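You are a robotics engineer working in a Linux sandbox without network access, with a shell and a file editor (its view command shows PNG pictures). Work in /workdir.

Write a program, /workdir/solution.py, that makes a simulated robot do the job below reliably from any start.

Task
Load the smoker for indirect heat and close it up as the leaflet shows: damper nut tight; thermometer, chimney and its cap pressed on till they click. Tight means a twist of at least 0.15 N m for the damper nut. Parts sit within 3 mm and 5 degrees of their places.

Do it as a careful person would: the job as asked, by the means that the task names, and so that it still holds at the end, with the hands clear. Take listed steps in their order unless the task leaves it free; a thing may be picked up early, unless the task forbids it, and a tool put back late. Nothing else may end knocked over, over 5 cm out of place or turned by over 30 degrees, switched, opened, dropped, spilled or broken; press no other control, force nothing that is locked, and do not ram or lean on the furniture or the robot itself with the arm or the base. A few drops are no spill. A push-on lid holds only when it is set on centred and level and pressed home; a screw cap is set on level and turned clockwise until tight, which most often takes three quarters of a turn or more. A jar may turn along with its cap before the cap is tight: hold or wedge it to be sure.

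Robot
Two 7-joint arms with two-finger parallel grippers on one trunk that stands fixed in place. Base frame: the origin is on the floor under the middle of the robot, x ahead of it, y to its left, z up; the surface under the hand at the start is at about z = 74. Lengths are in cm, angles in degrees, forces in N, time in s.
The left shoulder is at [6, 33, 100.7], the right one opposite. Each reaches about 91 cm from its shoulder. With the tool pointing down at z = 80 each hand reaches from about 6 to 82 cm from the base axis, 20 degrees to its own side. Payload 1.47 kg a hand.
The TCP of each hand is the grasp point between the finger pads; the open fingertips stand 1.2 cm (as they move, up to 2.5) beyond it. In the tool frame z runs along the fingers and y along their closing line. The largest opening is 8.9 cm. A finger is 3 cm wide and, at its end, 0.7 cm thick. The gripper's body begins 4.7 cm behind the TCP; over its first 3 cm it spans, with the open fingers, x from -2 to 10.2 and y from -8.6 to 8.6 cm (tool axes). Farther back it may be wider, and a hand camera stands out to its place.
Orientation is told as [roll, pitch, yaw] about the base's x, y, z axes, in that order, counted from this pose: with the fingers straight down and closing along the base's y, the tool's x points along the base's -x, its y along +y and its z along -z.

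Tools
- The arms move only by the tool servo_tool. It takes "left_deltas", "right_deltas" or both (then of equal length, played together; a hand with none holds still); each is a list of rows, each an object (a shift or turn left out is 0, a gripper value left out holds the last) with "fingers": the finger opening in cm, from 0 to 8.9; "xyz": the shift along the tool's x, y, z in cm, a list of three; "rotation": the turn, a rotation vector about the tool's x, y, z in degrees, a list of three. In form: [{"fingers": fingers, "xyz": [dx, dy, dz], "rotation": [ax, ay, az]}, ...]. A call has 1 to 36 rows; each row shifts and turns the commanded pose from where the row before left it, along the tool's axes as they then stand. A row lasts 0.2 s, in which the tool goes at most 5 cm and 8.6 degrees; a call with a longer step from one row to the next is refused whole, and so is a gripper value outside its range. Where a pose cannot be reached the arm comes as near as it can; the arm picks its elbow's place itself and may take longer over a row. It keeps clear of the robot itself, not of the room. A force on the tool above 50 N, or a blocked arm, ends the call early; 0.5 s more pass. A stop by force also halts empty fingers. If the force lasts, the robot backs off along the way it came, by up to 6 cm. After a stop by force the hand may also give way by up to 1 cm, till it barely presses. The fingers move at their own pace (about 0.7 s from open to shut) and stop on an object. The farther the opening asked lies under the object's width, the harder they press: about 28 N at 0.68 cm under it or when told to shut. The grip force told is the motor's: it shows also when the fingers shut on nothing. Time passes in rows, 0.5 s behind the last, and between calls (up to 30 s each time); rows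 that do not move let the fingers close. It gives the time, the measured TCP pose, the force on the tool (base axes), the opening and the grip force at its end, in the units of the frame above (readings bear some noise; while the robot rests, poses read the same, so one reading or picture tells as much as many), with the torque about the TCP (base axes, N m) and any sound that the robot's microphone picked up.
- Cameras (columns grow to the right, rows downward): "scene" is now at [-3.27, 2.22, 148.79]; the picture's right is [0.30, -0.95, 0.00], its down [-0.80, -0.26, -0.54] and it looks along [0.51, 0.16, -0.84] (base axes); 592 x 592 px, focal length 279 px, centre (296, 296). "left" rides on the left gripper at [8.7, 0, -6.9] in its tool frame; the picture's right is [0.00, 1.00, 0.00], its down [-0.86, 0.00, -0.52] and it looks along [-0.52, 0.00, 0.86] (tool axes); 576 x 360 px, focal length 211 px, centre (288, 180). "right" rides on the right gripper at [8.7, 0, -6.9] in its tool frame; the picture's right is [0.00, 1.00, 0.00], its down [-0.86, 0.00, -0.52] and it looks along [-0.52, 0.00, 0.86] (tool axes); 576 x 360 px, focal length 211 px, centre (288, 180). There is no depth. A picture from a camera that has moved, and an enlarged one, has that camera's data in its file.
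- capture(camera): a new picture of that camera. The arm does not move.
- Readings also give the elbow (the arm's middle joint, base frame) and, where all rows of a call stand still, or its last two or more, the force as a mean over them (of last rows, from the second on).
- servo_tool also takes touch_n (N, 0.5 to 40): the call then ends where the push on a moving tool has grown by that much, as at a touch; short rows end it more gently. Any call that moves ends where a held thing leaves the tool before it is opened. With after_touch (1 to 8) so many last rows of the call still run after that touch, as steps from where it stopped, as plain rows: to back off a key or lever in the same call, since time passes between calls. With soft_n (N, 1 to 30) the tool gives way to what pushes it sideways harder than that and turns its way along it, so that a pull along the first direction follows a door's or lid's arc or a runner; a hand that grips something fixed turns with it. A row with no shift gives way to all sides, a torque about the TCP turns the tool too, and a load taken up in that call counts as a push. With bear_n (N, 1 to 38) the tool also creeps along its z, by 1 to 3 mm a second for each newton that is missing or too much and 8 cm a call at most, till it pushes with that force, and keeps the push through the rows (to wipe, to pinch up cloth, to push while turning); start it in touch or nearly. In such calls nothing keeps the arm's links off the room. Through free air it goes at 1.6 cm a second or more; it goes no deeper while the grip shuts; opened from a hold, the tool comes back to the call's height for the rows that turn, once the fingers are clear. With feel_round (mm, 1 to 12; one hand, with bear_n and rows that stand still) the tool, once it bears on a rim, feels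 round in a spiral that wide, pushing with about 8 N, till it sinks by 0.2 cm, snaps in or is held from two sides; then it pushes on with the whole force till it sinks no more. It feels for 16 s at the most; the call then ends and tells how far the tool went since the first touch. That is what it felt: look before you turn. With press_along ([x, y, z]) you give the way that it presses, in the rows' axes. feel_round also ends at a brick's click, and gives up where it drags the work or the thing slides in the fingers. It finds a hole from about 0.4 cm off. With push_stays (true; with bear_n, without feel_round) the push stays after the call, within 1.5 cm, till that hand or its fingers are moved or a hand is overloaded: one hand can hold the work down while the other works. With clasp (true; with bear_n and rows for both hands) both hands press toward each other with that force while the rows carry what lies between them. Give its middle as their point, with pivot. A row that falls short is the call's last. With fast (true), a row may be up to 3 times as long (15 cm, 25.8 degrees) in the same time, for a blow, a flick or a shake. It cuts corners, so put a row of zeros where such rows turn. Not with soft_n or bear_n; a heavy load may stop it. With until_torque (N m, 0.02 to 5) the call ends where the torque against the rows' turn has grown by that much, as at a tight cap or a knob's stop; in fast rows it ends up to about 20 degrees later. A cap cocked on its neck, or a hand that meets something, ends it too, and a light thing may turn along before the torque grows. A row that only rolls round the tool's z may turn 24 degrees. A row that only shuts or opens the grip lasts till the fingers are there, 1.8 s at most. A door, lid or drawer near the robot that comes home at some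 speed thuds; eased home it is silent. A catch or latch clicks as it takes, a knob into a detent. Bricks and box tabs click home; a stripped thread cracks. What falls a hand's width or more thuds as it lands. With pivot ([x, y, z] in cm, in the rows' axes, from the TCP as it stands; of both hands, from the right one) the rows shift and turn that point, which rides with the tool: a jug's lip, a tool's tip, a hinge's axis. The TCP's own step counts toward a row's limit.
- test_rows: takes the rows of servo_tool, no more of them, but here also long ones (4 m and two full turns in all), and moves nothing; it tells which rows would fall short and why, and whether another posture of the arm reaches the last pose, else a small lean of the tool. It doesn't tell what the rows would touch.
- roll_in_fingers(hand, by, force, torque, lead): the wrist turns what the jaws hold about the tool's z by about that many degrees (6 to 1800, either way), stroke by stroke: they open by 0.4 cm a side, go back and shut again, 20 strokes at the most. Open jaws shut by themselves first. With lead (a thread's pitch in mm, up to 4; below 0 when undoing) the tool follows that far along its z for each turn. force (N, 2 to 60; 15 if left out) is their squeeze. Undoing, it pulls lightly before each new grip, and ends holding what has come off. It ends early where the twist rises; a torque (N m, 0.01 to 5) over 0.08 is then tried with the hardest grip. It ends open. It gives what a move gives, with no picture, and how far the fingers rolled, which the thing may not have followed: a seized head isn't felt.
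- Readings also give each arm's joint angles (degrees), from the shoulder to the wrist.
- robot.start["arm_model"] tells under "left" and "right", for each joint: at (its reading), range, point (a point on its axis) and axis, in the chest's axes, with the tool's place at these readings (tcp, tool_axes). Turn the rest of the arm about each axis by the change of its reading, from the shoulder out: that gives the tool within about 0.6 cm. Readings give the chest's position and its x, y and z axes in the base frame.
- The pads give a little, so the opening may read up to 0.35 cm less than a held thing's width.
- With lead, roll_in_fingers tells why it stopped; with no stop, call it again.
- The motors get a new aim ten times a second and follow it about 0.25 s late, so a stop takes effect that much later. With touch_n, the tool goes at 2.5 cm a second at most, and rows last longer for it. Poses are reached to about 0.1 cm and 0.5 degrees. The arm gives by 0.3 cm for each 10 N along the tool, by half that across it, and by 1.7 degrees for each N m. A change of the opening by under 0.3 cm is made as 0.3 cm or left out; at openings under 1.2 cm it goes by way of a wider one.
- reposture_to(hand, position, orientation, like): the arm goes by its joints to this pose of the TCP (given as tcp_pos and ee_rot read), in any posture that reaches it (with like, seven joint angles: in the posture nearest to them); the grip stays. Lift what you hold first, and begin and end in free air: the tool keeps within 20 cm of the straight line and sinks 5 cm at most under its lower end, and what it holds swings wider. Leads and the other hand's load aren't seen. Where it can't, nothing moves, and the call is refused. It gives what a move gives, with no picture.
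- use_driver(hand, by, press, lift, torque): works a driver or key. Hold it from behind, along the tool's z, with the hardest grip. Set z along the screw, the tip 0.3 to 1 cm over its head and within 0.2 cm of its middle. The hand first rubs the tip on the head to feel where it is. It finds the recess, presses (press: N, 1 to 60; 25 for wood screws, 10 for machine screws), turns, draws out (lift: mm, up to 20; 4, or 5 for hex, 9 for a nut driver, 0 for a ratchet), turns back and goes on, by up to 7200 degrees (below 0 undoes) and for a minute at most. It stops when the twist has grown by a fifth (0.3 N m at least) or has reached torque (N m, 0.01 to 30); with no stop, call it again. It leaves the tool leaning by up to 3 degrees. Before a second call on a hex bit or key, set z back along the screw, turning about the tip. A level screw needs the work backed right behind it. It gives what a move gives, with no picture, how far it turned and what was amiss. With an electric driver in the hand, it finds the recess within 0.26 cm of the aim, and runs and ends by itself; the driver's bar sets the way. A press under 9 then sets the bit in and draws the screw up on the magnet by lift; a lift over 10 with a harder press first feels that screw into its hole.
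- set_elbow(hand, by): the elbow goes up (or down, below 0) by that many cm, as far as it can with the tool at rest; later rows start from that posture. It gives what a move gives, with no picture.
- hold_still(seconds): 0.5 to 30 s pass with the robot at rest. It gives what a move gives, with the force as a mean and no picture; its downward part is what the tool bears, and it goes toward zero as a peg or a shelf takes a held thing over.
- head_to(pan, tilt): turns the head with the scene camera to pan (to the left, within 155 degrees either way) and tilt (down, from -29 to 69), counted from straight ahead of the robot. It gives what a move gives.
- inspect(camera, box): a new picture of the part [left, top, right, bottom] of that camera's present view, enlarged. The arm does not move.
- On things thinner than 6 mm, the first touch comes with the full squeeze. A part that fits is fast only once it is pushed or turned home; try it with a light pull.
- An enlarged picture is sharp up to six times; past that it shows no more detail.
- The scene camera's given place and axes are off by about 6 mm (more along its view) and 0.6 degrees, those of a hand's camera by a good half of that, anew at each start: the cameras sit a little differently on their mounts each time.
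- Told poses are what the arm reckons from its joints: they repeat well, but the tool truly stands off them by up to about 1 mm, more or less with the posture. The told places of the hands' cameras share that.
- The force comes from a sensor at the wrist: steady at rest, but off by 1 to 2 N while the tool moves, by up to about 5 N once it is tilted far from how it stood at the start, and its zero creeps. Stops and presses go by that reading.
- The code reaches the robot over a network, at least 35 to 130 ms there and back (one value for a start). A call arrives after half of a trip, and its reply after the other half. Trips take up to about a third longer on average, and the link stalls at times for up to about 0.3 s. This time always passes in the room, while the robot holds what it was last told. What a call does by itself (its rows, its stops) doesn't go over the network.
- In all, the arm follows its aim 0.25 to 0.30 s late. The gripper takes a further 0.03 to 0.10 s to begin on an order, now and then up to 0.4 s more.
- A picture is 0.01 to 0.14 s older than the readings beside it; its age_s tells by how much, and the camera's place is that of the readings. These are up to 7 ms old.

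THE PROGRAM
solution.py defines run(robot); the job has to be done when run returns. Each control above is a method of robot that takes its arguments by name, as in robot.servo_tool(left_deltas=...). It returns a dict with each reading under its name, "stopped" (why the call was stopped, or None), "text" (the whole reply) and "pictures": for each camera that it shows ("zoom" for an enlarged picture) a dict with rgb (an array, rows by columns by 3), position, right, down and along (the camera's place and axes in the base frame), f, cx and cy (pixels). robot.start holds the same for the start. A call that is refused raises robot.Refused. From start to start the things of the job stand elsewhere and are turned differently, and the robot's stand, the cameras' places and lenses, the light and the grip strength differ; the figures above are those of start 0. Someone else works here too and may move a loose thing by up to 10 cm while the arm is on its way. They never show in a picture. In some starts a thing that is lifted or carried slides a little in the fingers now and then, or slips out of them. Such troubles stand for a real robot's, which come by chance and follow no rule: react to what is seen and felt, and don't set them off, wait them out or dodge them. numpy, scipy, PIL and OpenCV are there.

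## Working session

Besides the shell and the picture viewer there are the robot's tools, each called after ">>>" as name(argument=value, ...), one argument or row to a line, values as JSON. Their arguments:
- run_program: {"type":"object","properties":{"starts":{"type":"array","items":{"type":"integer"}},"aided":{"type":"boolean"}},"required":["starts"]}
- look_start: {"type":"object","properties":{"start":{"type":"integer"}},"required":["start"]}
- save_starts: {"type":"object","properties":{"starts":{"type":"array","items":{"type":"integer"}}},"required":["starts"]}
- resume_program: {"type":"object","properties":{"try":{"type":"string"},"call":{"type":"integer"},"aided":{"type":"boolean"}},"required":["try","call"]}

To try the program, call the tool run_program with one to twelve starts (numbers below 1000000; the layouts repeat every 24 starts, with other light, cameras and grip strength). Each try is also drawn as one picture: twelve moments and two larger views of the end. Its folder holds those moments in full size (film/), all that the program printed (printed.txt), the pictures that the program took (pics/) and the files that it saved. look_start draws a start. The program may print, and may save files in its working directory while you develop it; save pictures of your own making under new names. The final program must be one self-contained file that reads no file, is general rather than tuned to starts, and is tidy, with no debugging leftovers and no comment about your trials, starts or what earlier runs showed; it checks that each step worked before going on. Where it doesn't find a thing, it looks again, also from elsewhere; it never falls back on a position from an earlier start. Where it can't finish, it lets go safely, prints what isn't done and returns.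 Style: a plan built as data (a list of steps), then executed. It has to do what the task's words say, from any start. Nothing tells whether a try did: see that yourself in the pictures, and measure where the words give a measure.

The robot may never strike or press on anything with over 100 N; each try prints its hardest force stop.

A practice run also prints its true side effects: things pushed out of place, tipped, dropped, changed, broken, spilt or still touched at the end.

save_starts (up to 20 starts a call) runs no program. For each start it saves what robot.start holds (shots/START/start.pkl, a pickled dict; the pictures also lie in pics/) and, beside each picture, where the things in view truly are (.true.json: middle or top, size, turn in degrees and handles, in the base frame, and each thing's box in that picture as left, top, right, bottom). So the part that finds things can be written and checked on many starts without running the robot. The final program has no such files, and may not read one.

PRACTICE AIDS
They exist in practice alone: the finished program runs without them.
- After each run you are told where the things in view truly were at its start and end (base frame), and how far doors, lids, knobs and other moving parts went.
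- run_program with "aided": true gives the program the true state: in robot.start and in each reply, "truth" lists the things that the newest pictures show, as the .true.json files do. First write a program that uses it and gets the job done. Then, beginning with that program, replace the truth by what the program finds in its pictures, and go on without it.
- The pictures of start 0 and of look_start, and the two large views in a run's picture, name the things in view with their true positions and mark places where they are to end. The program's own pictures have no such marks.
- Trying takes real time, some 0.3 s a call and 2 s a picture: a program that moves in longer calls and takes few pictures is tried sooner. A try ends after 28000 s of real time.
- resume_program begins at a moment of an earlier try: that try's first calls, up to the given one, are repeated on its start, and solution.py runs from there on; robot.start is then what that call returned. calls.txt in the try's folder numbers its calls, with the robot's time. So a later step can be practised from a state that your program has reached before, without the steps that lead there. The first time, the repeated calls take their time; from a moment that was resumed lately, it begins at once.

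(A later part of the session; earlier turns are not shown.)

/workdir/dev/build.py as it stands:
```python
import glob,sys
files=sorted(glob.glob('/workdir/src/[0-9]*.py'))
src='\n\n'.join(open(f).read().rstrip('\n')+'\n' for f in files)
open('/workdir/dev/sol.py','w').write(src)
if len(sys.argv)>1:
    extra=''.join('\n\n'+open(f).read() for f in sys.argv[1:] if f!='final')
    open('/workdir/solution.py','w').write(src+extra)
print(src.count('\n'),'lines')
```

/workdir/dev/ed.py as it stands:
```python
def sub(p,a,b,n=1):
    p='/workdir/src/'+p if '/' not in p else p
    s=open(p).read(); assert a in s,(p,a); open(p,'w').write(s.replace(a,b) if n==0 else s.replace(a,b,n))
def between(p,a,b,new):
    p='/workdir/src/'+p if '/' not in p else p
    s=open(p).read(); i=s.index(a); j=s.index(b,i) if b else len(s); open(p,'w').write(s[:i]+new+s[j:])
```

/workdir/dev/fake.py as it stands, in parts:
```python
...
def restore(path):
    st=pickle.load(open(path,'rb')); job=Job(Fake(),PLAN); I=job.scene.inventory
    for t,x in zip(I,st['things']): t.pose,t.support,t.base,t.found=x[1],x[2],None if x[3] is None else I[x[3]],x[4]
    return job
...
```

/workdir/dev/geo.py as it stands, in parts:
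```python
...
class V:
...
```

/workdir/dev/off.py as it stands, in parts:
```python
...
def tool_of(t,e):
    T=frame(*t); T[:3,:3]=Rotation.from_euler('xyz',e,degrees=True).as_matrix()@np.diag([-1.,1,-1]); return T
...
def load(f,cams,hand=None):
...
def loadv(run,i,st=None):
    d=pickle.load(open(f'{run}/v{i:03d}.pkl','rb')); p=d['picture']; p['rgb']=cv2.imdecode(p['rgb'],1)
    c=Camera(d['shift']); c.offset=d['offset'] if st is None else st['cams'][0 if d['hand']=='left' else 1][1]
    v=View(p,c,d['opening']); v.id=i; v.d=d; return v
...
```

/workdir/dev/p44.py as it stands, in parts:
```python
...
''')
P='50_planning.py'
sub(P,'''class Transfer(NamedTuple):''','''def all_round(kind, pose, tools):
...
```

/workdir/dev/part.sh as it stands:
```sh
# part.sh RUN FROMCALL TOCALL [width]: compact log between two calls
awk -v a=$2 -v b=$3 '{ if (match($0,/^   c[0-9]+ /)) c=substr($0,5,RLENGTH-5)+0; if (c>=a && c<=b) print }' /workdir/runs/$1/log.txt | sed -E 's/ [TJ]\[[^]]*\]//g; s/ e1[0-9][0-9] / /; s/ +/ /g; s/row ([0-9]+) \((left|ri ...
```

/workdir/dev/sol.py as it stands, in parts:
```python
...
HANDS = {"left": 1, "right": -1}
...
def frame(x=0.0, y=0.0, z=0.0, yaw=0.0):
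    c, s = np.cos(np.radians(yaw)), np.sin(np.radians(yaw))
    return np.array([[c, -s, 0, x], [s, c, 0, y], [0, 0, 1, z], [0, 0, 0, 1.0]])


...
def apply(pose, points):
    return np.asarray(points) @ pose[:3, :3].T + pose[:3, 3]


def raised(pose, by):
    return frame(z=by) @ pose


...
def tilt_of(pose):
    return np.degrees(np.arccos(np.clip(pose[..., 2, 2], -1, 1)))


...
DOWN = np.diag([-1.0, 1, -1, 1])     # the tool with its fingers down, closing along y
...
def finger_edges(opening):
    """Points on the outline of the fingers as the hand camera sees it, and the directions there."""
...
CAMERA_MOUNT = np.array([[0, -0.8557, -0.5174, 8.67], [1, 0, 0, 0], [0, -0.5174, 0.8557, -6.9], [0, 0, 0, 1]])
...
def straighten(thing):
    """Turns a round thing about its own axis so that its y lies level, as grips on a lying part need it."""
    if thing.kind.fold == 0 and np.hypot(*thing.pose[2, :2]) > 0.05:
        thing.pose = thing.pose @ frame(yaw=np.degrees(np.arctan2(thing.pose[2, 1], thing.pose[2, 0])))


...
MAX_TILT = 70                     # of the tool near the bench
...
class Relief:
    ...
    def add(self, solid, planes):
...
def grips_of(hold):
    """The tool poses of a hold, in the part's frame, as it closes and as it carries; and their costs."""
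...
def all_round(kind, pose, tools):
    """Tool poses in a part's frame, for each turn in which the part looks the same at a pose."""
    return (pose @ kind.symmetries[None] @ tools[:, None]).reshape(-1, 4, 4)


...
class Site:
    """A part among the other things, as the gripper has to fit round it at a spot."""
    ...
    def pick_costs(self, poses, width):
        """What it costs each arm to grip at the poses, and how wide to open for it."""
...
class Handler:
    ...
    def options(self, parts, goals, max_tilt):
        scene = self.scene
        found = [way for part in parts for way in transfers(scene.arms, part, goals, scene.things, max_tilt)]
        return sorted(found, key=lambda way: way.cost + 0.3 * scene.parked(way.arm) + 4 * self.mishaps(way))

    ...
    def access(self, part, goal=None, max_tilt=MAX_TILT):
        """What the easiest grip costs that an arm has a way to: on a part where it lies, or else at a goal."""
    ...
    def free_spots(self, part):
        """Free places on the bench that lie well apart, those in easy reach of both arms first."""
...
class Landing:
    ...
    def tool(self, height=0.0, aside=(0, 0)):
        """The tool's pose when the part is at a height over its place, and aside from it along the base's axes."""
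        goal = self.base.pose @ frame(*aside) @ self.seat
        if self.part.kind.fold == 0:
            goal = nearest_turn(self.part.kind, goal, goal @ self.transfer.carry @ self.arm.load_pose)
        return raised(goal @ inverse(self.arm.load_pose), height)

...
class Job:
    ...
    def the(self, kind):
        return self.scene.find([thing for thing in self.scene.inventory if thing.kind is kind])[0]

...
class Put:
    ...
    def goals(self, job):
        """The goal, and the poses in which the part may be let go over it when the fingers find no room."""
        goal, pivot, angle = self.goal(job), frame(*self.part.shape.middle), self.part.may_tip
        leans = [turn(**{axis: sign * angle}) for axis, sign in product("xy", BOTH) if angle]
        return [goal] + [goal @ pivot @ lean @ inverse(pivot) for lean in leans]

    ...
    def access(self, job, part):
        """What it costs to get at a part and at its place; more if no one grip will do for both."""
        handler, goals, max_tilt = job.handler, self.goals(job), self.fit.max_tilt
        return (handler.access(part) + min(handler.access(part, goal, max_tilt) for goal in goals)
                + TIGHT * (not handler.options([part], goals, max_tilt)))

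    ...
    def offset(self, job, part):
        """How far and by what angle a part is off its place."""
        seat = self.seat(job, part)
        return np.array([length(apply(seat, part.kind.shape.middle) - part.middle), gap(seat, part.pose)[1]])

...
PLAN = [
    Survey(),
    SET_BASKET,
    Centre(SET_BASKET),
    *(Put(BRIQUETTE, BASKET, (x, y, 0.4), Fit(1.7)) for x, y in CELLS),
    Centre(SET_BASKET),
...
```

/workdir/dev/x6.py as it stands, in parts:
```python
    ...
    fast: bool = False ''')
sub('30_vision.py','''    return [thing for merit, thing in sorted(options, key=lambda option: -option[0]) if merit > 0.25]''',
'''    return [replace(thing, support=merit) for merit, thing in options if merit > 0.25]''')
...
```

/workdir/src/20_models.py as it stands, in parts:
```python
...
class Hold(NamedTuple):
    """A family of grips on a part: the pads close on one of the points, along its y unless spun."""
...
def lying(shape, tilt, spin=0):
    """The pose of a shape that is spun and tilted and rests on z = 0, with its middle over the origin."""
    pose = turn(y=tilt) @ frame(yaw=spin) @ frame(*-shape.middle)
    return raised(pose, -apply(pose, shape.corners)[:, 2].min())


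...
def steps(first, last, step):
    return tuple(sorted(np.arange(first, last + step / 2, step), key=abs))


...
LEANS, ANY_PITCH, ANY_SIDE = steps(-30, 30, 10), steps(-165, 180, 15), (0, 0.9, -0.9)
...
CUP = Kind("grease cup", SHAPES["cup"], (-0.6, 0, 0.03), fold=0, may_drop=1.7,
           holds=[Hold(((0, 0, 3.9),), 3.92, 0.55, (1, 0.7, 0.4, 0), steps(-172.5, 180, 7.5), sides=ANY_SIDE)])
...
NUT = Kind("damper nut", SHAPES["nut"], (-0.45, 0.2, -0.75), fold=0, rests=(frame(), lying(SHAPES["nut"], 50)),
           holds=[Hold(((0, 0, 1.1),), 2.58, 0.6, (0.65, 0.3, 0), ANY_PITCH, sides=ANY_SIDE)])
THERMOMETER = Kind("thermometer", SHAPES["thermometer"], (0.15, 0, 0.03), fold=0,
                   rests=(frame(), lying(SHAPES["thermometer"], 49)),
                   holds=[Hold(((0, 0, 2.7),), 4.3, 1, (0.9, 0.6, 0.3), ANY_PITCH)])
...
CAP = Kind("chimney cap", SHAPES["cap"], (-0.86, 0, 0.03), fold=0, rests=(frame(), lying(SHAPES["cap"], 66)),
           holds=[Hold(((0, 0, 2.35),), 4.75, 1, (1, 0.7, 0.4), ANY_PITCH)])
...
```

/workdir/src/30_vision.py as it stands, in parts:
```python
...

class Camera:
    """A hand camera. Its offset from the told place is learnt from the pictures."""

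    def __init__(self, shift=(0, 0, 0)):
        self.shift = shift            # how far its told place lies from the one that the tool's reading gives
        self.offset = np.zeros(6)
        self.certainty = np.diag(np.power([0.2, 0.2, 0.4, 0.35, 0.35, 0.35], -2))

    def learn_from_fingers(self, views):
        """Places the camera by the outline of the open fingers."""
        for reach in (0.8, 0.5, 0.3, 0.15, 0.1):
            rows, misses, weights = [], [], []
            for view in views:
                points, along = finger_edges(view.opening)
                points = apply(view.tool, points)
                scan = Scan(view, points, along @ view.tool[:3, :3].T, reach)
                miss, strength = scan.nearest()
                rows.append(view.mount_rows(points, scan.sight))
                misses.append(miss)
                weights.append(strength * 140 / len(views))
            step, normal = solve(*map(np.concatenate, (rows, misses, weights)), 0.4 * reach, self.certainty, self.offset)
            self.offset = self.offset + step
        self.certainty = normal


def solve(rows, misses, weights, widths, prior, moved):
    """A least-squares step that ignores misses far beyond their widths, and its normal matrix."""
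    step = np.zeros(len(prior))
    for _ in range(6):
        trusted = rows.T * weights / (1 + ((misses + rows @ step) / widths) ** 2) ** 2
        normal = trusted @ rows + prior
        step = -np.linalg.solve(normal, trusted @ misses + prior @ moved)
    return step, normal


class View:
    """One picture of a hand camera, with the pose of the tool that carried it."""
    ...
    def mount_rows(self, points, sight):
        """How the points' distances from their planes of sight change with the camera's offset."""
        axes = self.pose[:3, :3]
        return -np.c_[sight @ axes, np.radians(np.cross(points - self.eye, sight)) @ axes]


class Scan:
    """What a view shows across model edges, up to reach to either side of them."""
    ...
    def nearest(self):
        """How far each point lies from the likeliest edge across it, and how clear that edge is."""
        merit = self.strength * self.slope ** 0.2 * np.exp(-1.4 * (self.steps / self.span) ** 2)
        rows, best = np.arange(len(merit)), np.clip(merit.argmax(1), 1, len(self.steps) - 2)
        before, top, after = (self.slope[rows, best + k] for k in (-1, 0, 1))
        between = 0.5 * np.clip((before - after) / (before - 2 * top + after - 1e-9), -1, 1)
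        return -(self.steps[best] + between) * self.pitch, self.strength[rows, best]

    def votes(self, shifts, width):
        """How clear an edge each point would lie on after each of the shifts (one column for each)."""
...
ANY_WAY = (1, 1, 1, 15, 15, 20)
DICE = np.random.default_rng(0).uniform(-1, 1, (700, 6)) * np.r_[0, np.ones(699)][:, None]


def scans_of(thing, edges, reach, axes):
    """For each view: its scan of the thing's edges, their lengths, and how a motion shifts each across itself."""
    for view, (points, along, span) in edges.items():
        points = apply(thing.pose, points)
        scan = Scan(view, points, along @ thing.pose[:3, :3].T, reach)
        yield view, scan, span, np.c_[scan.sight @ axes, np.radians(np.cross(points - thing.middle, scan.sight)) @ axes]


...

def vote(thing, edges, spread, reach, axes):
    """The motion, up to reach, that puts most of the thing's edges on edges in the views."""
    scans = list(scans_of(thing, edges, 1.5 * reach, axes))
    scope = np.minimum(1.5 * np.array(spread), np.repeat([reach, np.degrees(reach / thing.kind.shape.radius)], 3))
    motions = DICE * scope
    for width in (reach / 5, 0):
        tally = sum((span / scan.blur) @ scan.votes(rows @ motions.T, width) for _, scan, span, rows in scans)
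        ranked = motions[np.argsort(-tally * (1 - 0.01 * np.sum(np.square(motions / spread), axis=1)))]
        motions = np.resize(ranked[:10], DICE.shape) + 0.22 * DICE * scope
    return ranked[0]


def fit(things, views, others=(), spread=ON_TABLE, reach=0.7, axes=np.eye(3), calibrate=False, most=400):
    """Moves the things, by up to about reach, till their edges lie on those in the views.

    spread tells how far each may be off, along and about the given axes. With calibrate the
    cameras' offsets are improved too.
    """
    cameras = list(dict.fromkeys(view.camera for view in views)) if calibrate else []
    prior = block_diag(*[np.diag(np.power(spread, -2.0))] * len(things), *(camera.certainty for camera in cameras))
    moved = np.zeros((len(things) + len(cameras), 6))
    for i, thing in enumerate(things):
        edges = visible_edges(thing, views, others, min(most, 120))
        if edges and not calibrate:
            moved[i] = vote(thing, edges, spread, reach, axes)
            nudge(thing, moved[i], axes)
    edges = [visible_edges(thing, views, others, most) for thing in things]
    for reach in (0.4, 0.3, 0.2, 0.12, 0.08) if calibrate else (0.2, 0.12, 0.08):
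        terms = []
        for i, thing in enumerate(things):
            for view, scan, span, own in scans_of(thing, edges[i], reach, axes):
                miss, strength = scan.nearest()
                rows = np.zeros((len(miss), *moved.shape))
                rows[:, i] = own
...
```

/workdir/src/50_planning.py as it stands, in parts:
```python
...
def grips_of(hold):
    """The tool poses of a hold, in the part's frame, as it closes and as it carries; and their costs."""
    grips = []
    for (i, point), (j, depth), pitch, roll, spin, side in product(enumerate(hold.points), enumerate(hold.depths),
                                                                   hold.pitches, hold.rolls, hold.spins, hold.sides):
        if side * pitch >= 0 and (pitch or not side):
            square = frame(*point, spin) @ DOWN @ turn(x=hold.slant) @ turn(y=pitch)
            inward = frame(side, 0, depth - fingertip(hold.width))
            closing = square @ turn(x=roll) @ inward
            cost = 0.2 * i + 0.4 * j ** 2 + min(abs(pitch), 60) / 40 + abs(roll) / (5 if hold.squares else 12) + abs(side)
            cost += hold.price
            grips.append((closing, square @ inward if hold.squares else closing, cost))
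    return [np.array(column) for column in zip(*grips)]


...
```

```bash
cd /workdir/dev; cat > ed1.py <<'E'
from ed import *
between('30_vision.py','    def learn_from_fingers','def solve(','''    def finger_scans(self, views, reach):
        """For each view: its scan of the fingers' outline, the weights, and how the offset shifts each point across it."""
        for view in views:
            points, along = finger_edges(view.opening)
            points = apply(view.tool, points)
            scan = Scan(view, points, along @ view.tool[:3, :3].T, reach)
            yield scan, np.full(len(points), 140 / len(views)), view.mount_rows(points, scan.sight)

    def learn_from_fingers(self, views):
        """Places the camera by the outline of the open fingers."""
        self.offset = vote(list(self.finger_scans(views, 1.6)), np.ones(6), np.array([1, 1, 1.1, 0, 0, 0]), (0.2, 0.1, 0))
        for reach in (0.2, 0.15, 0.1, 0.1):
            terms = []
            for scan, weights, rows in self.finger_scans(views, reach):
                miss, strength = scan.nearest()
                terms.append((rows, miss, strength * weights))
            step, normal = solve(*map(np.concatenate, zip(*terms)), 0.4 * reach, self.certainty, self.offset)
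            self.offset = self.offset + step
        self.certainty = normal


def vote(scans, spread, scope, widths):
    """The motion within a scope that puts most of the scanned points on edges, sought with ever less blur."""
    motions = DICE * scope
    for stage, width in enumerate(widths, 1):
        tally = sum((weights / scan.blur) @ scan.votes(rows @ motions.T, width) for scan, weights, rows in scans)
        ranked = motions[np.argsort(-tally * (1 - 0.01 * np.sum(np.square(motions / spread), axis=1)))]
        motions = np.resize(ranked[:10], DICE.shape) + 0.22 / stage * DICE * scope
    return ranked[0]


''')
between('30_vision.py','def vote(thing, edges','def fit(','')
sub('30_vision.py','''            moved[i] = vote(thing, edges, spread, reach, axes)
''','''            scope = np.minimum(1.5 * np.array(spread), np.repeat([reach, np.degrees(reach / thing.kind.shape.radius)], 3))
            moved[i] = vote([scan[1:] for scan in scans_of(thing, edges, 1.5 * reach, axes)], spread, scope, (reach / 5, 0))
''')
sub('30_vision.py','''DICE = np.random.default_rng(0).uniform(-1, 1, (700, 6)) * np.r_[0, np.ones(699)][:, None]
''','')
sub('30_vision.py','class Camera:','''DICE = np.random.default_rng(0).uniform(-1, 1, (700, 6)) * np.r_[0, np.ones(699)][:, None]


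class Camera:''')
E
python ed1.py; python build.py; head -12 ../src/30_vision.py
cat > /tmp/t.py <<'E'
import sys; sys.path.insert(0,'/workdir/dev')
from off import *
def old(c,views):
    for reach in (0.8, 0.5, 0.3, 0.15, 0.1):
        terms=[]
        for scan,w,rows in c.finger_scans(views,reach):
            m,s=scan.nearest(); terms.append((rows,m,s*w))
        step,n=solve(*map(np.concatenate,zip(*terms)),0.4*reach,c.certainty,c.offset); c.offset=c.offset+step
def sup(c,views):
    r=[]
    for scan,w,rows in c.finger_scans(views,.15):
        m,s=scan.nearest(); r.append(s*np.exp(-.5*(m/.05)**2))
    return np.mean(r)
def test(name,V):
    res=[]
    for f in (old,Camera.learn_from_fingers):
        c=Camera(V[0].camera.shift)
        for v in V: v.camera=c
        f(c,V); res.append((c.offset.copy(),sup(c,V)))
    d=np.abs(res[0][0]-res[1][0])[:3].max()
    if d>.04 or res[1][1]<.6: print(name,res[0][0],f'{res[0][1]:.2f}',res[1][0],f'{res[1][1]:.2f}')
    return res[1]
R=[];seen=set()
for f in sorted(glob.glob('/workdir/runs/*/v008.pkl')):
    run=f[:-9]; s=run.split('start')[1]
    if s in seen: continue
    try: V=[loadv(run,i) for i in range(1,9)]
    except Exception as e: continue
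    if V[0].d['call']>5: continue
    seen.add(s)
    for h in HANDS: R.append(test(run[-11:]+h,[v for v in V if v.d['hand']==h]))
print(len(R),np.percentile([r[1] for r in R],[0,10,50,90]))
for f in sorted(glob.glob('/workdir/shots/*/start.pkl')):
    S=pickle.load(open(f,'rb'))
    for h in HANDS:
        c=Camera(S['pictures'][h]['position']-(tool_of(S[h+'_tcp_pos'],S[h+'_ee_rot'])@CAMERA_MOUNT)[:3,3])
        R.append(test(f[15:18]+h,[View(S['pictures'][h],c,S[h+'_grip_width'])]))
O=np.array([r[0] for r in R]); print(len(R),O.std(0),np.abs(O).max(0),O.mean(0))
E
python /tmp/t.py
```

```text
2627 lines
# ------------------------------------------------------------------------------------------ vision

DICE = np.random.default_rng(0).uniform(-1, 1, (700, 6)) * np.r_[0, np.ones(699)][:, None]


class Camera:
    """A hand camera. Its offset from the told place is learnt from the pictures."""

    def __init__(self, shift=(0, 0, 0)):
        self.shift = shift            # how far its told place lies from the one that the tool's reading gives
        self.offset = np.zeros(6)
        self.certainty = np.diag(np.power([0.2, 0.2, 0.4, 0.35, 0.35, 0.35], -2))
50 [0.7  0.73 0.78 0.84]
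4/sright [ 0.04 -0.07  0.15  0.04  0.04 -0.02] 0.55 [ 0.23  0.01  0.64  0.    0.16 -0.  ] 0.87
40/right [ 0.32 -0.21 -0.45  0.1   0.2  -0.15] 0.43 [ 0.55 -0.1   0.17  0.06  0.3  -0.27] 0.83
42/right [-0.04 -0.14  0.56  0.11 -0.    0.09] 0.40 [-0.18 -0.54  0.59  0.3  -0.07  0.21] 0.76
43/right [ 0.06  0.16 -0.66 -0.12  0.05  0.  ] 0.37 [ 0.33  0.25  0.02 -0.16  0.24  0.04] 0.80
44/left [-0.3   0.16  0.02 -0.09 -0.16  0.15] 0.46 [-0.3  -0.11  0.5   0.08 -0.13  0.21] 0.80
55/left [ 0.16 -0.29 -0.02  0.15  0.1  -0.12] 0.53 [ 0.34 -0.2   0.45  0.11  0.17 -0.26] 0.86
114 [0.2  0.18 0.39 0.1  0.13 0.14] [0.55 0.61 0.97 0.32 0.34 0.35] [-0.01 -0.01 -0.08 -0.   -0.01  0.01]
```

```bash
cd /workdir/dev; sed -i 's/if s in seen: continue/pass/; s/^for f in sorted(glob.glob(.\/workdir\/shots.*$/for f in []:/' /tmp/t.py; python /tmp/t.py
```

```text
033_start16right [-0.11 -0.23 -0.03  0.13 -0.07  0.05] 0.26 [-0.24 -0.61  0.04  0.33 -0.17  0.02] 0.73
98 [0.7  0.73 0.79 0.84]
98 [0.17 0.17 0.4  0.1  0.12 0.12] [0.41 0.61 0.88 0.33 0.27 0.35] [ 0.04 -0.02 -0.12  0.    0.03 -0.01]
```

```bash
cd /workdir; sh dev/part.sh 033_start16 775 908 230 | grep -v "^   c" | grep -v "search\|hunt\| fit v" | cut -c1-250 | head -50
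```

```text
 c777 1118s r 20 p[73.92,-23.57,86.82] r[0.1,31.1,-139.9] F[0.5,0.1,-0.7] w8.84 g0.0 
 c780 1125s r 29 p[73.1,-24.09,86.29] r[-0.1,-10.7,40.2] F[0.3,0.1,-0.7] w8.84 g0.1 
 freely v[226, 227, 228] 1.7s damper nut [ 76.66 -21.08 75.24] yaw -158 tilt 4 sup 0.41 
 choose 0.2s damper nut [ 76.66 -21.08 75.24] yaw -158 tilt 4 sup 0.41 right cost 1.74 open 4.4 drop 0.00 tilts 26/30/0 tip[-0.32 0. 0.54] to [47.99 25. 92.95]
 c785 1134s r 28 p[75.89,-21.42,84.29] r[0.0,25.7,-157.6] F[0.5,0.0,-0.8] w4.32 g0.0 
 refit v229 damper nut s0.45 n1 at[ 76.52 -21.45 75.24] yaw -159.6 tilt 4.2 d[-0.14 -0.37 -0. ]
 c787 1135s r 2 p[75.78,-21.79,84.28] r[-0.1,25.7,-157.6] F[0.5,-0.1,-0.7] w4.32 g0.1 
 c788 1137s r 8 {'touch_n': 4} p[75.81,-21.75,81.28] r[0.0,25.7,-157.6] F[0.5,-0.1,-0.7] w4.32 g0.1 
 c789 1138s r 4 {'touch_n': 4} p[75.81,-21.71,79.72] r[-0.6,25.8,-157.9] F[0.4,0.0,-0.6] w4.32 g0.1 
 refit v230 damper nut s0.36 n2 at[ 76.57 -21.39 75.24] yaw -156.4 tilt 4.2 d[ 0.05 0.06 -0. ]
 c791 1140s r 7 {'touch_n': 4} p[75.84,-21.7,77.25] r[0.0,26.2,-157.6] F[0.4,0.1,-0.7] w4.32 g0.0 
 c792 1142s r 2 p[75.84,-21.7,77.26] r[0.0,26.2,-157.6] F[0.5,0.1,-0.5] w2.55 g24.1 
 c794 1143s r 3 p[75.86,-21.69,78.31] r[0.0,26.2,-157.6] F[0.4,0.1,-0.9] w2.55 g24.4 
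 c795 1145s r 3 p[75.86,-21.67,81.24] r[0.0,26.2,-157.6] F[0.5,0.1,-1.1] w2.55 g24.4 
 load v232 damper nut at[-0.18 0. 2.16] s0.56 
 c798 1147s r 31 p[71.69,-14.8,88.47] r[0.1,26.5,-157.8] F[0.2,0.4,-0.7] w1.97 g0.0 row 7: the held thing left the tool; the commanded pose is now the measured one ['heard: thud']
 c799 1148s r 2 p[71.67,-14.8,88.45] r[0.1,26.5,-157.9] F[0.5,0.0,-0.6] w2.48 g0.1 
 c800 1150s r 4 p[71.67,-14.8,90.44] r[0.1,26.5,-157.9] F[0.3,0.1,-0.7] w2.48 g0.1 
 c801 1151s r 4 p[71.67,-14.83,96.44] r[0.1,26.5,-157.9] F[0.5,0.1,-0.9] w2.48 g0.0 
 c803 1154s r 8 p[71.72,-15.4,93.25] r[-0.2,16.4,-159.9] F[0.2,0.1,-0.5] w8.87 g0.0 
 c806 1158s r 20 p[65.57,-10.57,91.3] r[-0.4,-10.9,-40.0] F[0.2,0.3,-0.5] w8.87 g0.1 
 c809 1166s r 36 p[67.58,-22.05,91.21] r[0.2,-11.0,59.9] F[0.2,0.4,-1.0] w8.87 g0.0 
 c810 1168s r 2 p[67.57,-22.07,91.24] r[0.2,-11.0,59.9] F[0.2,0.1,-0.6] w8.87 g0.0 
 refit v234,233,235 chimney cap s0.43 n6 at[67.19 -8.66 76.6 ] yaw -3.4 tilt 0.0 d[-0.01 -0.03 -0. ]
 c813 1179s r 12 p[65.71,-1.9,86.32] r[0.2,-10.9,59.9] F[0.2,0.1,-0.7] w8.87 g0.0 
 c816 1184s r 22 p[67.41,2.19,87.44] r[0.3,16.4,-160.0] F[0.3,0.1,-0.9] w8.87 g0.1 
 c819 1191s r 33 p[26.2,-52.11,110.08] r[0.1,-0.1,-99.9] F[0.1,0.3,-0.9] w8.87 g0.0 
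 c820 1192s r reposture_to {'position': [26.0,-52.0,110.0],'orientation': [0.0,0.0,-99.99999999999999],'like': [10,-50,-30,127,-23,97,-95]} p[25.97,-52.01,110.0] r[0.2,-0.1,-99.8] F[0.3,0.3,-0.7] w8.87 g0.1 
 c822 1199s l 30 p[66.35,12.5,92.35] r[0.1,-10.6,-80.1] F[-1.0,0.0,1.3] w8.84 g0.1 
 freely v[236, 237, 238] 1.9s damper nut [68.18 2.84 74.56] yaw -92 tilt 1 sup 0.50 
Trying to put the damper nut in its place: the damper nut left the fingers.
== step 26 put the damper nut in its place call 823 t 1199.2 real 1364
 c825 1207s l 28 p[40.64,25.91,102.52] r[0.0,31.6,94.9] F[-0.8,-0.4,1.0] w8.84 g0.0 
 c829 1211s l 15 p[40.58,53.9,102.64] r[0.1,31.2,94.9] F[-0.6,-0.1,0.8] w8.84 g0.1 
 c833 1214s l 11 p[26.09,51.91,110.05] r[-0.2,-0.3,100.1] F[-0.8,0.1,0.8] w8.84 g0.0 
 c835 1218s r 14 p[40.73,-31.88,102.59] r[-0.4,31.2,-95.5] F[0.0,-0.2,-0.6] w8.87 g0.0 
 c839 1221s r 14 p[40.66,-5.79,102.74] r[0.0,31.2,-94.7] F[0.3,-0.3,-0.6] w8.87 g0.2 
 c843 1225s r 16 p[65.51,3.03,102.62] r[-0.2,31.4,179.6] F[0.5,0.3,-0.7] w8.87 g0.0 
 c847 1228s r 13 p[65.58,-21.02,102.56] r[0.0,31.0,179.8] F[0.6,0.2,-0.6] w8.87 g0.1 
 c851 1234s r 24 p[26.09,-52.23,110.07] r[0.0,0.1,-99.6] F[0.1,0.2,-0.6] w8.87 g0.1 
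 c853 1239s l 20 p[65.48,53.21,102.54] r[0.3,31.3,-179.9] F[-0.5,-0.1,1.0] w8.87 g0.1 
 c857 1242s l 14 p[65.58,27.04,102.58] r[-0.2,31.1,179.9] F[-0.4,0.1,0.8] w8.84 g0.0 
 refit v240,239,245,246 firebox s0.65 n6 at[48.75 15.16 81.44] yaw -85.7 tilt 0.0 d[ 0.02 0.19 -0. ] | truth d[0.05 0.06 0.09] yaw -86.0 tilt 0
 refit v248,254,250,246 damper nut s0.48 n4 at[67.97 2.54 74.56] yaw -91.3 tilt 0.8 d[-0.21 -0.3 0. ]
 refit v248,254,247,240 thermometer s0.48 n6 at[71.19 11.6 75.18] yaw 63.7 tilt 49.0 d[-0.03 0.02 0. ]
 refit v254,252,253,251 chimney pipe s0.58 n6 at[72.73 32.69 75.95] yaw -73.0 tilt 90.0 d[ 0.01 -0.01 0. ]
 refit v248,250,246,247 chimney cap s0.58 n6 at[67.19 -8.64 76.6 ] yaw -4.3 tilt 0.0 d[ 0. 0.02 -0. ]
 c861 1252s l 11 p[55.39,17.7,110.2] r[-0.1,1.2,-179.7] F[-0.2,0.1,0.6] w8.84 g0.1 
 c864 1255s l 14 p[50.44,28.14,108.17] r[-0.1,-11.0,-100.1] F[-0.1,-0.1,0.8] w8.84 g0.1 
 refit v255,256 lid s0.82 n5 at[48.66 17.51 90.65] yaw -85.6 tilt 0.0 d[ 0.07 -0.21 -0. ] | truth d[ 0.06 -0.09 -0.05] yaw -86.0 tilt 0
```

```bash
cd /workdir/dev; cat > /tmp/t.py <<'E'
import sys; sys.path.insert(0,'/workdir/dev')
from fake import *
job=restore('/workdir/runs/033_start16/state26_4.pkl'); h=job.handler
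for t in job.scene.things: print(t.kind.name,t.middle,round(tilt_of(t.pose)),t.base and t.base.kind.name)
nut=job.the(NUT); step=PLAN[26]
print('access',h.access(nut), len(h.options([nut],step.goals(job),35)))
print([s[:2,3] for s in h.free_spots(nut)[:6]])
kind=NUT
for spot in h.free_spots(nut)[:3]:
  for rest in list(kind.rests)+[lying(kind.shape,85)]:
    poses=[spot@frame(yaw=y)@rest for y in range(0,360,45)]
    o=h.options([nut],poses[:1],MAX_TILT); o2=[len(h.options([nut],[p],MAX_TILT)) for p in poses]
    print(spot[:2,3],round(tilt_of(rest)),len(o),o2)
E
python /tmp/t.py; grep -n "ANY_PITCH\b" ../src/20_models.py | head -3;  sed -n '/^class Hold/,/^@data/p' ../src/20_models.py
```

```text
bench [56.37 17.08 96.  ] 0 None
firebox [48.74 15.14 81.44] 0 None
fittings board [ 64.47 -16.56  75.5 ] 0 None
charcoal basket [48.01 24.85 79.86] 0 firebox
briquette [48.29 22.35 78.7 ] 0 charcoal basket
briquette [47.83 27.6  78.7 ] 0 charcoal basket
briquette [42.75 27.15 78.7 ] 0 charcoal basket
briquette [53.36 22.63 78.7 ] 0 charcoal basket
briquette [43.12 22.03 78.7 ] 0 charcoal basket
briquette [52.69 27.89 78.7 ] 0 charcoal basket
hickory stick [48.23 22.26 81.28] 0 charcoal basket
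hickory stick [47.66 27.46 81.28] 0 charcoal basket
drip pan [49.11 10.36 78.99] 0 firebox
heat baffle [48.58 17.71 80.07] 0 firebox
grease cup [49.88  1.27 80.5 ] 0 firebox
cooking grate [48.57 17.65 85.72] 0 firebox
brisket [49.06 10.43 86.27] 0 firebox
lid [48.66 17.51 90.65] 0 firebox
vent damper [48.14 25.   92.1 ] 0 lid
damper nut [68.2   2.62 74.8 ] 179 None
thermometer [71.19 11.58 75.18] 49 None
chimney pipe [72.73 32.68 75.95] 90 None
chimney cap [67.21 -8.67 76.6 ] 0 None
access 0.23701871388398332 0
[array([36.37, -4.91]), array([30.37,  3.09]), array([ 44.37, -10.91]), array([ 34.37, -14.91]), array([30.38, 13.09]), array([54.37, -8.92])]
[36.37 -4.91] 0 0 [0, 0, 0, 0, 0, 0, 0, 0]
[36.37 -4.91] 50 0 [0, 0, 0, 0, 0, 0, 0, 0]
[36.37 -4.91] 85 0 [0, 0, 0, 0, 0, 0, 0, 0]
[30.37  3.09] 0 0 [0, 0, 0, 0, 0, 0, 0, 0]
[30.37  3.09] 50 0 [0, 0, 0, 0, 0, 0, 0, 0]
[30.37  3.09] 85 0 [0, 0, 0, 0, 0, 0, 0, 0]
[ 44.37 -10.91] 0 0 [0, 0, 0, 0, 0, 0, 0, 0]
[ 44.37 -10.91] 50 0 [0, 0, 0, 0, 0, 0, 0, 0]
[ 44.37 -10.91] 85 0 [0, 0, 0, 0, 0, 0, 0, 0]
128:LEANS, ANY_PITCH, ANY_SIDE = steps(-30, 30, 10), steps(-165, 180, 15), (0, 0.9, -0.9)
174:           holds=[Hold(((0, 0, 1.1),), 2.58, 0.6, (0.65, 0.3, 0), ANY_PITCH, sides=ANY_SIDE)])
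177:                   holds=[Hold(((0, 0, 2.7),), 4.3, 1, (0.9, 0.6, 0.3), ANY_PITCH)])
class Hold(NamedTuple):
    """A family of grips on a part: the pads close on one of the points, along its y unless spun."""
    points: tuple                 # best first
    width: float
    squeeze: float                # the opening asked lies this far under the width
    depths: tuple                 # how far the fingertips pass the point, best first
    pitches: tuple = (0,)         # turns of the tool about the closing line
    rolls: tuple = (0,)           # turns of the tool about its x
    spins: tuple = (0,)           # turns of the grip about the part's z
    slant: float = 0.0            # how the faces that are gripped lean about the tool's x
    sides: tuple = (0,)           # how far beside the middle of the pads the point lies
    squares: bool = True          # whether the pads undo a roll by turning the part to face them
    price: float = 0.0            # how much worse it is than the part's best hold


@dataclass(eq=False)
```

```bash
cd /workdir/dev; cat > /tmp/t.py <<'E'
import sys; sys.path.insert(0,'/workdir/dev')
from fake import *
job=restore('/workdir/runs/033_start16/state26_4.pkl'); h=job.handler
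nut=job.the(NUT); step=PLAN[26]; kind=NUT
print(nut.pose)
for where in (None,(44,-11),(36,-5)):
  if where: nut.pose=frame(*where,74)@lying(kind.shape,180); straighten(nut)
  site=Site(job.scene.arms,job.scene.things,nut,nut.middle)
  tools=all_round(kind,nut.pose,grips_of(kind.holds[0])[0]); c,o=site.pick_costs(tools,2.58)
  ok=np.isfinite(c.min(0)); print(where,'pick tilts',sorted(set(tilt_of(tools[ok]@DOWN).round())))
  for spot in h.free_spots(nut)[:2]:
    for rest in list(kind.rests)+[lying(kind.shape,85),lying(kind.shape,90)]:
      poses=[spot@frame(yaw=y)@rest for y in range(0,360,45)]
      print(spot[:2,3],round(tilt_of(rest)),[len(h.options([nut],[p],MAX_TILT)) for p in poses])
E
python /tmp/t.py
```

```text
[[-0.01 -1.    0.01 68.2 ]
 [-1.    0.01 -0.01  2.63]
 [ 0.01 -0.01 -1.   75.6 ]
 [ 0.    0.    0.    1.  ]]
None pick tilts [np.float64(1.0), np.float64(14.0), np.float64(15.0)]
[36.37 -4.91] 0 [0, 0, 0, 0, 0, 0, 0, 0]
[36.37 -4.91] 50 [0, 0, 0, 0, 0, 0, 0, 0]
[36.37 -4.91] 85 [0, 0, 0, 0, 0, 0, 0, 0]
[36.37 -4.91] 90 [0, 0, 0, 0, 0, 0, 0, 0]
[30.37  3.09] 0 [0, 0, 0, 0, 0, 0, 0, 0]
[30.37  3.09] 50 [0, 0, 0, 0, 0, 0, 0, 0]
[30.37  3.09] 85 [0, 0, 0, 0, 0, 0, 0, 0]
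[30.37  3.09] 90 [0, 0, 0, 0, 0, 0, 0, 0]
(44, -11) pick tilts [np.float64(0.0), np.float64(15.0)]
[36.37 -4.91] 0 [0, 0, 0, 0, 0, 0, 0, 0]
[36.37 -4.91] 50 [0, 0, 0, 0, 0, 0, 0, 0]
[36.37 -4.91] 85 [0, 0, 0, 0, 0, 0, 0, 0]
[36.37 -4.91] 90 [0, 0, 0, 0, 0, 0, 0, 0]
[30.37  3.09] 0 [0, 0, 0, 0, 0, 0, 0, 0]
[30.37  3.09] 50 [0, 0, 0, 0, 0, 0, 0, 0]
[30.37  3.09] 85 [0, 0, 0, 0, 0, 0, 0, 0]
[30.37  3.09] 90 [0, 0, 0, 0, 0, 0, 0, 0]
(36, -5) pick tilts [np.float64(0.0), np.float64(15.0)]
[36.37 -4.91] 0 [0, 0, 0, 0, 0, 0, 0, 0]
[36.37 -4.91] 50 [0, 0, 0, 0, 0, 0, 0, 0]
[36.37 -4.91] 85 [0, 0, 0, 0, 0, 0, 0, 0]
[36.37 -4.91] 90 [0, 0, 0, 0, 0, 0, 0, 0]
[30.37  3.09] 0 [0, 0, 0, 0, 0, 0, 0, 0]
[30.37  3.09] 50 [0, 0, 0, 0, 0, 0, 0, 0]
[30.37  3.09] 85 [0, 0, 0, 0, 0, 0, 0, 0]
[30.37  3.09] 90 [0, 0, 0, 0, 0, 0, 0, 0]
```

```bash
cd /workdir/dev; sed -n 128,190p ../src/20_models.py; cat > /tmp/t.py <<'E'
import sys; sys.path.insert(0,'/workdir/dev')
from fake import *
job=restore('/workdir/runs/033_start16/state26_4.pkl'); h=job.handler
for kind,i,tilts in ((NUT,26,(180,90)),(THERMOMETER,28,(180,90)),(CAP,33,(180,160,90,75)),(CUP,15,(180,90))):
  part=job.the(kind); keep=part.pose; part.base=None; step=PLAN[i]
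  for tilt in tilts:
    part.pose=frame(44,-11,74)@lying(kind.shape,tilt); straighten(part)
    print(kind.name,tilt,'direct',len(h.options([part],step.goals(job),35)))
    for spot in h.free_spots(part)[:1]:
      for rest in list(kind.rests)+[raised(lying(kind.shape,t),z) for t in (85,100) for z in (0,.4)]:
        poses=[spot@frame(yaw=y)@rest for y in range(0,360,45)]
        print('   ',round(tilt_of(rest)),[len(h.options([part],[p],MAX_TILT)) for p in poses])
  part.pose=keep
E
python /tmp/t.py
```

```text
LEANS, ANY_PITCH, ANY_SIDE = steps(-30, 30, 10), steps(-165, 180, 15), (0, 0.9, -0.9)

# The bench, with its origin in the middle of its top: the shelf and leaflet over it, and what stands round it.
OVERHANG = [block(21.9, 32.8, -22.4, 22.4, 15.5, 16.9),
            np.vstack([block(22.7, 32.8, -21, 21, 17, 17), block(32, 32.8, -21, 21, 47, 47)])]
BENCH_EDGES = walls([(32.8 + t, 49 + t, 0) for t in (-0.3, 0.6)])
SURROUNDINGS = Kind("surroundings", Shape([
    block(32.8, 60, -120, 120, 0, 90), block(-18, 12, 55.5, 80, 0, 6.5), block(13, 33, 66, 120, 0, 32),
    block(-33, 13, 77, 120, 0, 16), block(10, 24, -120, -55, 0, 20)], spacing=50))
PILLARS = Kind("pillars of the arms", Shape([cylinder(8, 0, 110, 6, 33 * s, 12) for s in BOTH], spacing=50))

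BENCH = Kind("bench", Shape([block(-32.8, 32.8, -49, 49, -3, 0), *OVERHANG], spacing=1.0))
BOARD = Kind("fittings board", SHAPES["board"], (0, 0.25, -0.3), mistakes=HALF_TURN,
             details=Shape([cylinder(0.9, 0.8, 3, 3)]))
FIREBOX = Kind("firebox", firebox_shape(), (-1.2, 0, 0.05), mistakes=HALF_TURN,
               details=Shape([cylinder(2.4, 6, 6.6, 16.33)], [circle(2.1, 6.6, 16.33)]))
BASKET = Kind("charcoal basket", basket_shape(), (0.2, 0, 0.06), fold=2,
              holds=[Hold(((0, 0, 5),), 0.27, 1, (1.5, 1, 0.6), LEANS, spins=(90,))])
BRIQUETTE = Kind("briquette", SHAPES["briquette"], (-1.0, 0, 0.06), fold=4, flips=(frame(), upside_down(2.8)),
                 may_drop=3.4, may_tip=14,
                 holds=[Hold(((0, 0, 1.4),), 4.28, 0.55, (0.9, 0.8, 0.5), pitches, rolls, squares=False, price=price)
                        for pitches, rolls, price in ((LEANS, (0,), 0), (LEANS, steps(-24, 24, 6), 4),
                                                      ((45, -45, 60, -60, 75, -75), (0,), 8))])
STICK = Kind("hickory stick", Shape([block(-1.18, 1.18, -4.48, 4.48, 0, 2.36)]), (-0.05, 0.21, -0.29), fold=2, may_drop=1.6,
             flips=[frame(z=1.18) @ turn(y=90 * k) @ frame(z=-1.18) for k in range(4)],
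             holds=[Hold(tuple((0, y, 1.2) for y in (0, 1.8, -1.8, 3.6, -3.6)), 2.4, 1, depths, LEANS, rolls, (90,))
                    for depths, rolls in (((0.7, 0.1, -0.5), (0, 10, -10)), ((0.7, 0.15, -0.2), (20, -20)),
                                          ((-0.05,), (25, -25)))])
PAN = Kind("drip pan", SHAPES["pan"], (0.4, 0, 0.08), fold=2,
           hollow=Shape(walls([(5.3 - t, 7.65 - t, z) for t in (0, 0.2) for z in (0, 4.2)])),
           holds=[Hold(((5.22 * s, 0, 3.2),), 0.27, 1, (1.3, 0.8, 0.4), LEANS, spins=(90,), slant=-5 * s) for s in BOTH])
BAFFLE = Kind("heat baffle", SHAPES["baffle"], (-0.1, 0, 0.04), fold=2,
              holds=[Hold(tuple((0, y, 5.4) for y in steps(-4, 4, 2)), 0.27, 1, (1.5, 1, 0.5), LEANS, steps(-12, 12, 6), (90,))])
GRATE = Kind("cooking grate", SHAPES["grate"], (-0.1, 0, 0.02), fold=2,
             mistakes=[frame(1.42 * k) for k in range(-2, 3)], details=Shape(SHAPES["grate"].solids[-3:]),
             holds=[Hold(((0, 0, 3.57),), 0.5, 1, (1.4, 1), LEANS, spins=(90,))])
MEAT = Kind("brisket", SHAPES["meat"], (-0.63, 0.55, -0.03), fold=2, may_drop=0.3,
            holds=[Hold(tuple((0, y, 2) for y in steps(-1, 1, 1)), 5.72, 0.3, (1.4, 1, 0.6), LEANS, steps(-18, 18, 6), (90,),
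                        squares=False)])
LID = Kind("lid", lid_shape(), (-0.75, 0.62, 0.03), mistakes=HALF_TURN,
           holds=[Hold(((0, 0, 9.6),), 1.8, 2, (1.5, 1), LEANS, spins=(90, 270))])
CUP = Kind("grease cup", SHAPES["cup"], (-0.6, 0, 0.03), fold=0, may_drop=1.7,
           holds=[Hold(((0, 0, 3.9),), 3.92, 0.55, (1, 0.7, 0.4, 0), steps(-172.5, 180, 7.5), sides=ANY_SIDE)])
DAMPER = Kind("vent damper", SHAPES["damper"], (-0.2, 0, 0.04), fold=4, flips=(frame(), upside_down(0.8)),
              holds=[Hold(((0, 0, 0.4),), 5.1, 0.6, (0.25, 0.05, -0.15), steps(-40, 40, 10), spins=(15, 45, 75), sides=ANY_SIDE)])
NUT = Kind("damper nut", SHAPES["nut"], (-0.45, 0.2, -0.75), fold=0, rests=(frame(), lying(SHAPES["nut"], 50)),
           holds=[Hold(((0, 0, 1.1),), 2.58, 0.6, (0.65, 0.3, 0), ANY_PITCH, sides=ANY_SIDE)])
THERMOMETER = Kind("thermometer", SHAPES["thermometer"], (0.15, 0, 0.03), fold=0,
                   rests=(frame(), lying(SHAPES["thermometer"], 49)),
                   holds=[Hold(((0, 0, 2.7),), 4.3, 1, (0.9, 0.6, 0.3), ANY_PITCH)])
PIPE = Kind("chimney pipe", SHAPES["pipe"], (-0.25, 0, 0.05), fold=0, flips=(frame(), upside_down(PIPE_LENGTH)),
            rests=(frame(), lying(SHAPES["pipe"], 90)), straddle=2.5,
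            holds=[Hold(((0, 0, 3.6), (0, 0, 2.7)), 3.9, 1, (1.2, 0.7, 0.35), steps(-172.5, 180, 7.5)),
                   Hold(((0, 0, PIPE_LENGTH / 2),), PIPE_LENGTH, 1, (0.8, 0.2, -0.6), slant=90)])
CAP = Kind("chimney cap", SHAPES["cap"], (-0.86, 0, 0.03), fold=0, rests=(frame(), lying(SHAPES["cap"], 66)),
           holds=[Hold(((0, 0, 2.35),), 4.75, 1, (1, 0.7, 0.4), ANY_PITCH)])


@dataclass(eq=False)
class Thing:
    kind: Kind
    pose: np.ndarray
    support: float = 0.0          # how well its edges showed when it was last fitted
damper nut 180 direct 0
    0 [0, 0, 0, 0, 0, 0, 0, 0]
    50 [0, 0, 0, 0, 0, 0, 0, 0]
    85 [0, 0, 0, 0, 0, 0, 0, 0]
    85 [0, 0, 0, 0, 0, 0, 0, 0]
    100 [0, 0, 0, 0, 0, 0, 0, 0]
    100 [1, 1, 0, 1, 0, 0, 0, 1]
damper nut 90 direct 0
    0 [2, 2, 2, 2, 2, 2, 2, 2]
    50 [60, 47, 62, 45, 50, 8, 31, 48]
    85 [110, 57, 93, 91, 105, 43, 74, 88]
    85 [110, 72, 93, 102, 106, 57, 82, 102]
    100 [101, 49, 85, 89, 102, 58, 89, 89]
    100 [109, 56, 93, 103, 111, 74, 102, 107]
thermometer 180 direct 0
    0 [0, 0, 0, 0, 0, 0, 0, 0]
    49 [0, 0, 0, 0, 0, 0, 0, 0]
    85 [0, 0, 0, 0, 0, 0, 0, 0]
    85 [0, 0, 0, 0, 0, 0, 0, 0]
    100 [0, 0, 0, 0, 0, 0, 0, 0]
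    100 [0, 0, 0, 0, 0, 0, 0, 0]
thermometer 90 direct 3
    0 [15, 15, 15, 15, 15, 15, 15, 15]
    49 [48, 37, 38, 37, 41, 13, 29, 40]
    85 [65, 41, 44, 59, 66, 32, 47, 66]
    85 [72, 47, 51, 66, 69, 37, 53, 70]
    100 [61, 33, 43, 56, 68, 47, 55, 57]
    100 [67, 38, 46, 65, 71, 48, 57, 61]
chimney cap 180 direct 0
    0 [0, 0, 0, 0, 0, 0, 0, 0]
    66 [0, 0, 0, 0, 0, 0, 0, 0]
    85 [1, 1, 1, 1, 1, 0, 0, 0]
    85 [1, 1, 1, 1, 1, 0, 0, 0]
    100 [3, 3, 4, 3, 1, 0, 0, 1]
    100 [4, 3, 4, 3, 1, 0, 0, 1]
chimney cap 160 direct 0
    0 [0, 0, 0, 0, 0, 0, 0, 0]
    66 [0, 1, 1, 1, 0, 0, 0, 0]
    85 [3, 4, 5, 4, 2, 0, 0, 1]
    85 [5, 4, 5, 4, 4, 0, 0, 2]
    100 [9, 8, 12, 10, 6, 0, 0, 5]
    100 [13, 9, 13, 10, 7, 0, 0, 7]
chimney cap 90 direct 3
    0 [15, 15, 15, 15, 15, 15, 15, 15]
    66 [61, 43, 43, 49, 59, 20, 39, 54]
    85 [72, 49, 43, 61, 68, 32, 47, 69]
    85 [76, 53, 54, 66, 70, 40, 55, 70]
    100 [67, 36, 42, 60, 69, 48, 55, 58]
    100 [72, 42, 51, 65, 71, 50, 57, 62]
chimney cap 75 direct 9
    0 [27, 27, 27, 27, 27, 27, 27, 27]
    66 [70, 46, 41, 53, 67, 26, 51, 66]
    85 [74, 46, 40, 58, 71, 38, 53, 66]
    85 [76, 48, 51, 63, 73, 46, 61, 70]
    100 [57, 29, 33, 53, 65, 50, 54, 54]
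    100 [62, 34, 41, 58, 67, 52, 57, 58]
grease cup 180 direct 0
    0 [0, 0, 0, 0, 0, 0, 0, 0]
    85 [0, 0, 0, 0, 0, 0, 0, 0]
    85 [0, 0, 0, 0, 0, 0, 0, 0]
    100 [1, 1, 1, 1, 1, 0, 0, 1]
    100 [1, 1, 1, 1, 1, 0, 0, 1]
grease cup 90 direct 4
    0 [88, 88, 88, 88, 88, 88, 88, 88]
    85 [407, 340, 322, 365, 375, 287, 302, 356]
    85 [407, 342, 324, 365, 375, 297, 308, 358]
    100 [393, 279, 300, 377, 394, 319, 326, 337]
    100 [400, 289, 300, 380, 395, 321, 329, 339]
```

```bash
cd /workdir/dev; cat > ed2.py <<'E'
from ed import *
sub('50_planning.py','if side * pitch >= 0 and (pitch or not side):','if side * pitch * (90.5 - abs(pitch)) > 0 or not side:')
sub('20_models.py','''steps(-30, 30, 10), steps(-165, 180, 15), (0, 0.9, -0.9)
''','''steps(-30, 30, 10), steps(-165, 180, 15), (0, 0.9, -0.9)
OVERTURNING = (157.5, -157.5)     # the pitches with which a part that lies on its head can be laid on its side
''')
sub('20_models.py','(0.65, 0.3, 0), ANY_PITCH, sides=ANY_SIDE)','(0.65, 0.3, 0), ANY_PITCH + OVERTURNING, sides=ANY_SIDE)')
sub('20_models.py','''holds=[Hold(((0, 0, 2.7),), 4.3, 1, (0.9, 0.6, 0.3), ANY_PITCH)])''','''holds=[Hold(((0, 0, 2.7),), 4.3, 1, (0.9, 0.6, 0.3), ANY_PITCH),
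                          Hold(((0, 0, 2.7),), 4.3, 1, (0.1, -0.05), OVERTURNING, sides=ANY_SIDE)])''')
E
python ed2.py; python build.py; grep -n '"thermometer":\|"cup":' ../src/20_models.py; sed -i 's/for t in (85,100) for z in (0,.4)/for t in (85,90) for z in (.3,1.2)/; s/(180,90)/(180,)/g; s/(180,160,90,75)/(180,160)/' /tmp/t.py; python /tmp/t.py
```

```text
2629 lines
119:    "cup": Shape([cylinder(1.96, 0, 4.5), cylinder(2.35, 2.24, 2.66)], [circle(1.8, 4.5)]),
122:    "thermometer": Shape([cylinder(0.22, 0, 2.05, sides=12), cylinder(1.95, 2.05, 2.9), cylinder(2.15, 2.9, 3.1)],
damper nut 180 direct 0
    0 [0, 0, 0, 0, 0, 0, 0, 0]
    50 [0, 0, 0, 0, 0, 0, 0, 0]
    85 [0, 0, 0, 0, 0, 0, 0, 0]
    85 [1, 1, 0, 1, 0, 0, 0, 1]
    90 [0, 0, 0, 0, 0, 0, 0, 0]
    90 [1, 1, 1, 1, 0, 0, 0, 1]
thermometer 180 direct 0
    0 [0, 0, 0, 0, 0, 0, 0, 0]
    49 [0, 0, 0, 0, 0, 0, 0, 0]
    85 [0, 0, 0, 0, 0, 0, 0, 0]
    85 [0, 0, 0, 0, 0, 0, 0, 0]
    90 [0, 0, 0, 0, 0, 0, 0, 0]
    90 [1, 1, 1, 1, 0, 0, 0, 0]
chimney cap 180 direct 0
    0 [0, 0, 0, 0, 0, 0, 0, 0]
    66 [0, 0, 0, 0, 0, 0, 0, 0]
    85 [1, 1, 1, 1, 1, 0, 0, 0]
    85 [2, 1, 1, 1, 1, 0, 0, 1]
    90 [1, 1, 1, 1, 1, 0, 0, 0]
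    90 [2, 1, 1, 1, 1, 0, 0, 1]
chimney cap 160 direct 0
    0 [0, 0, 0, 0, 0, 0, 0, 0]
    66 [0, 1, 1, 1, 0, 0, 0, 0]
    85 [5, 4, 5, 4, 4, 0, 0, 2]
    85 [10, 5, 7, 5, 5, 0, 0, 5]
    90 [7, 5, 7, 5, 5, 0, 0, 4]
    90 [10, 5, 7, 5, 7, 0, 0, 5]
grease cup 180 direct 0
    0 [0, 0, 0, 0, 0, 0, 0, 0]
    85 [8, 5, 6, 4, 5, 0, 0, 4]
    85 [10, 6, 8, 5, 6, 0, 0, 5]
    90 [11, 7, 10, 7, 6, 0, 0, 7]
    90 [11, 7, 10, 7, 6, 0, 0, 7]
```

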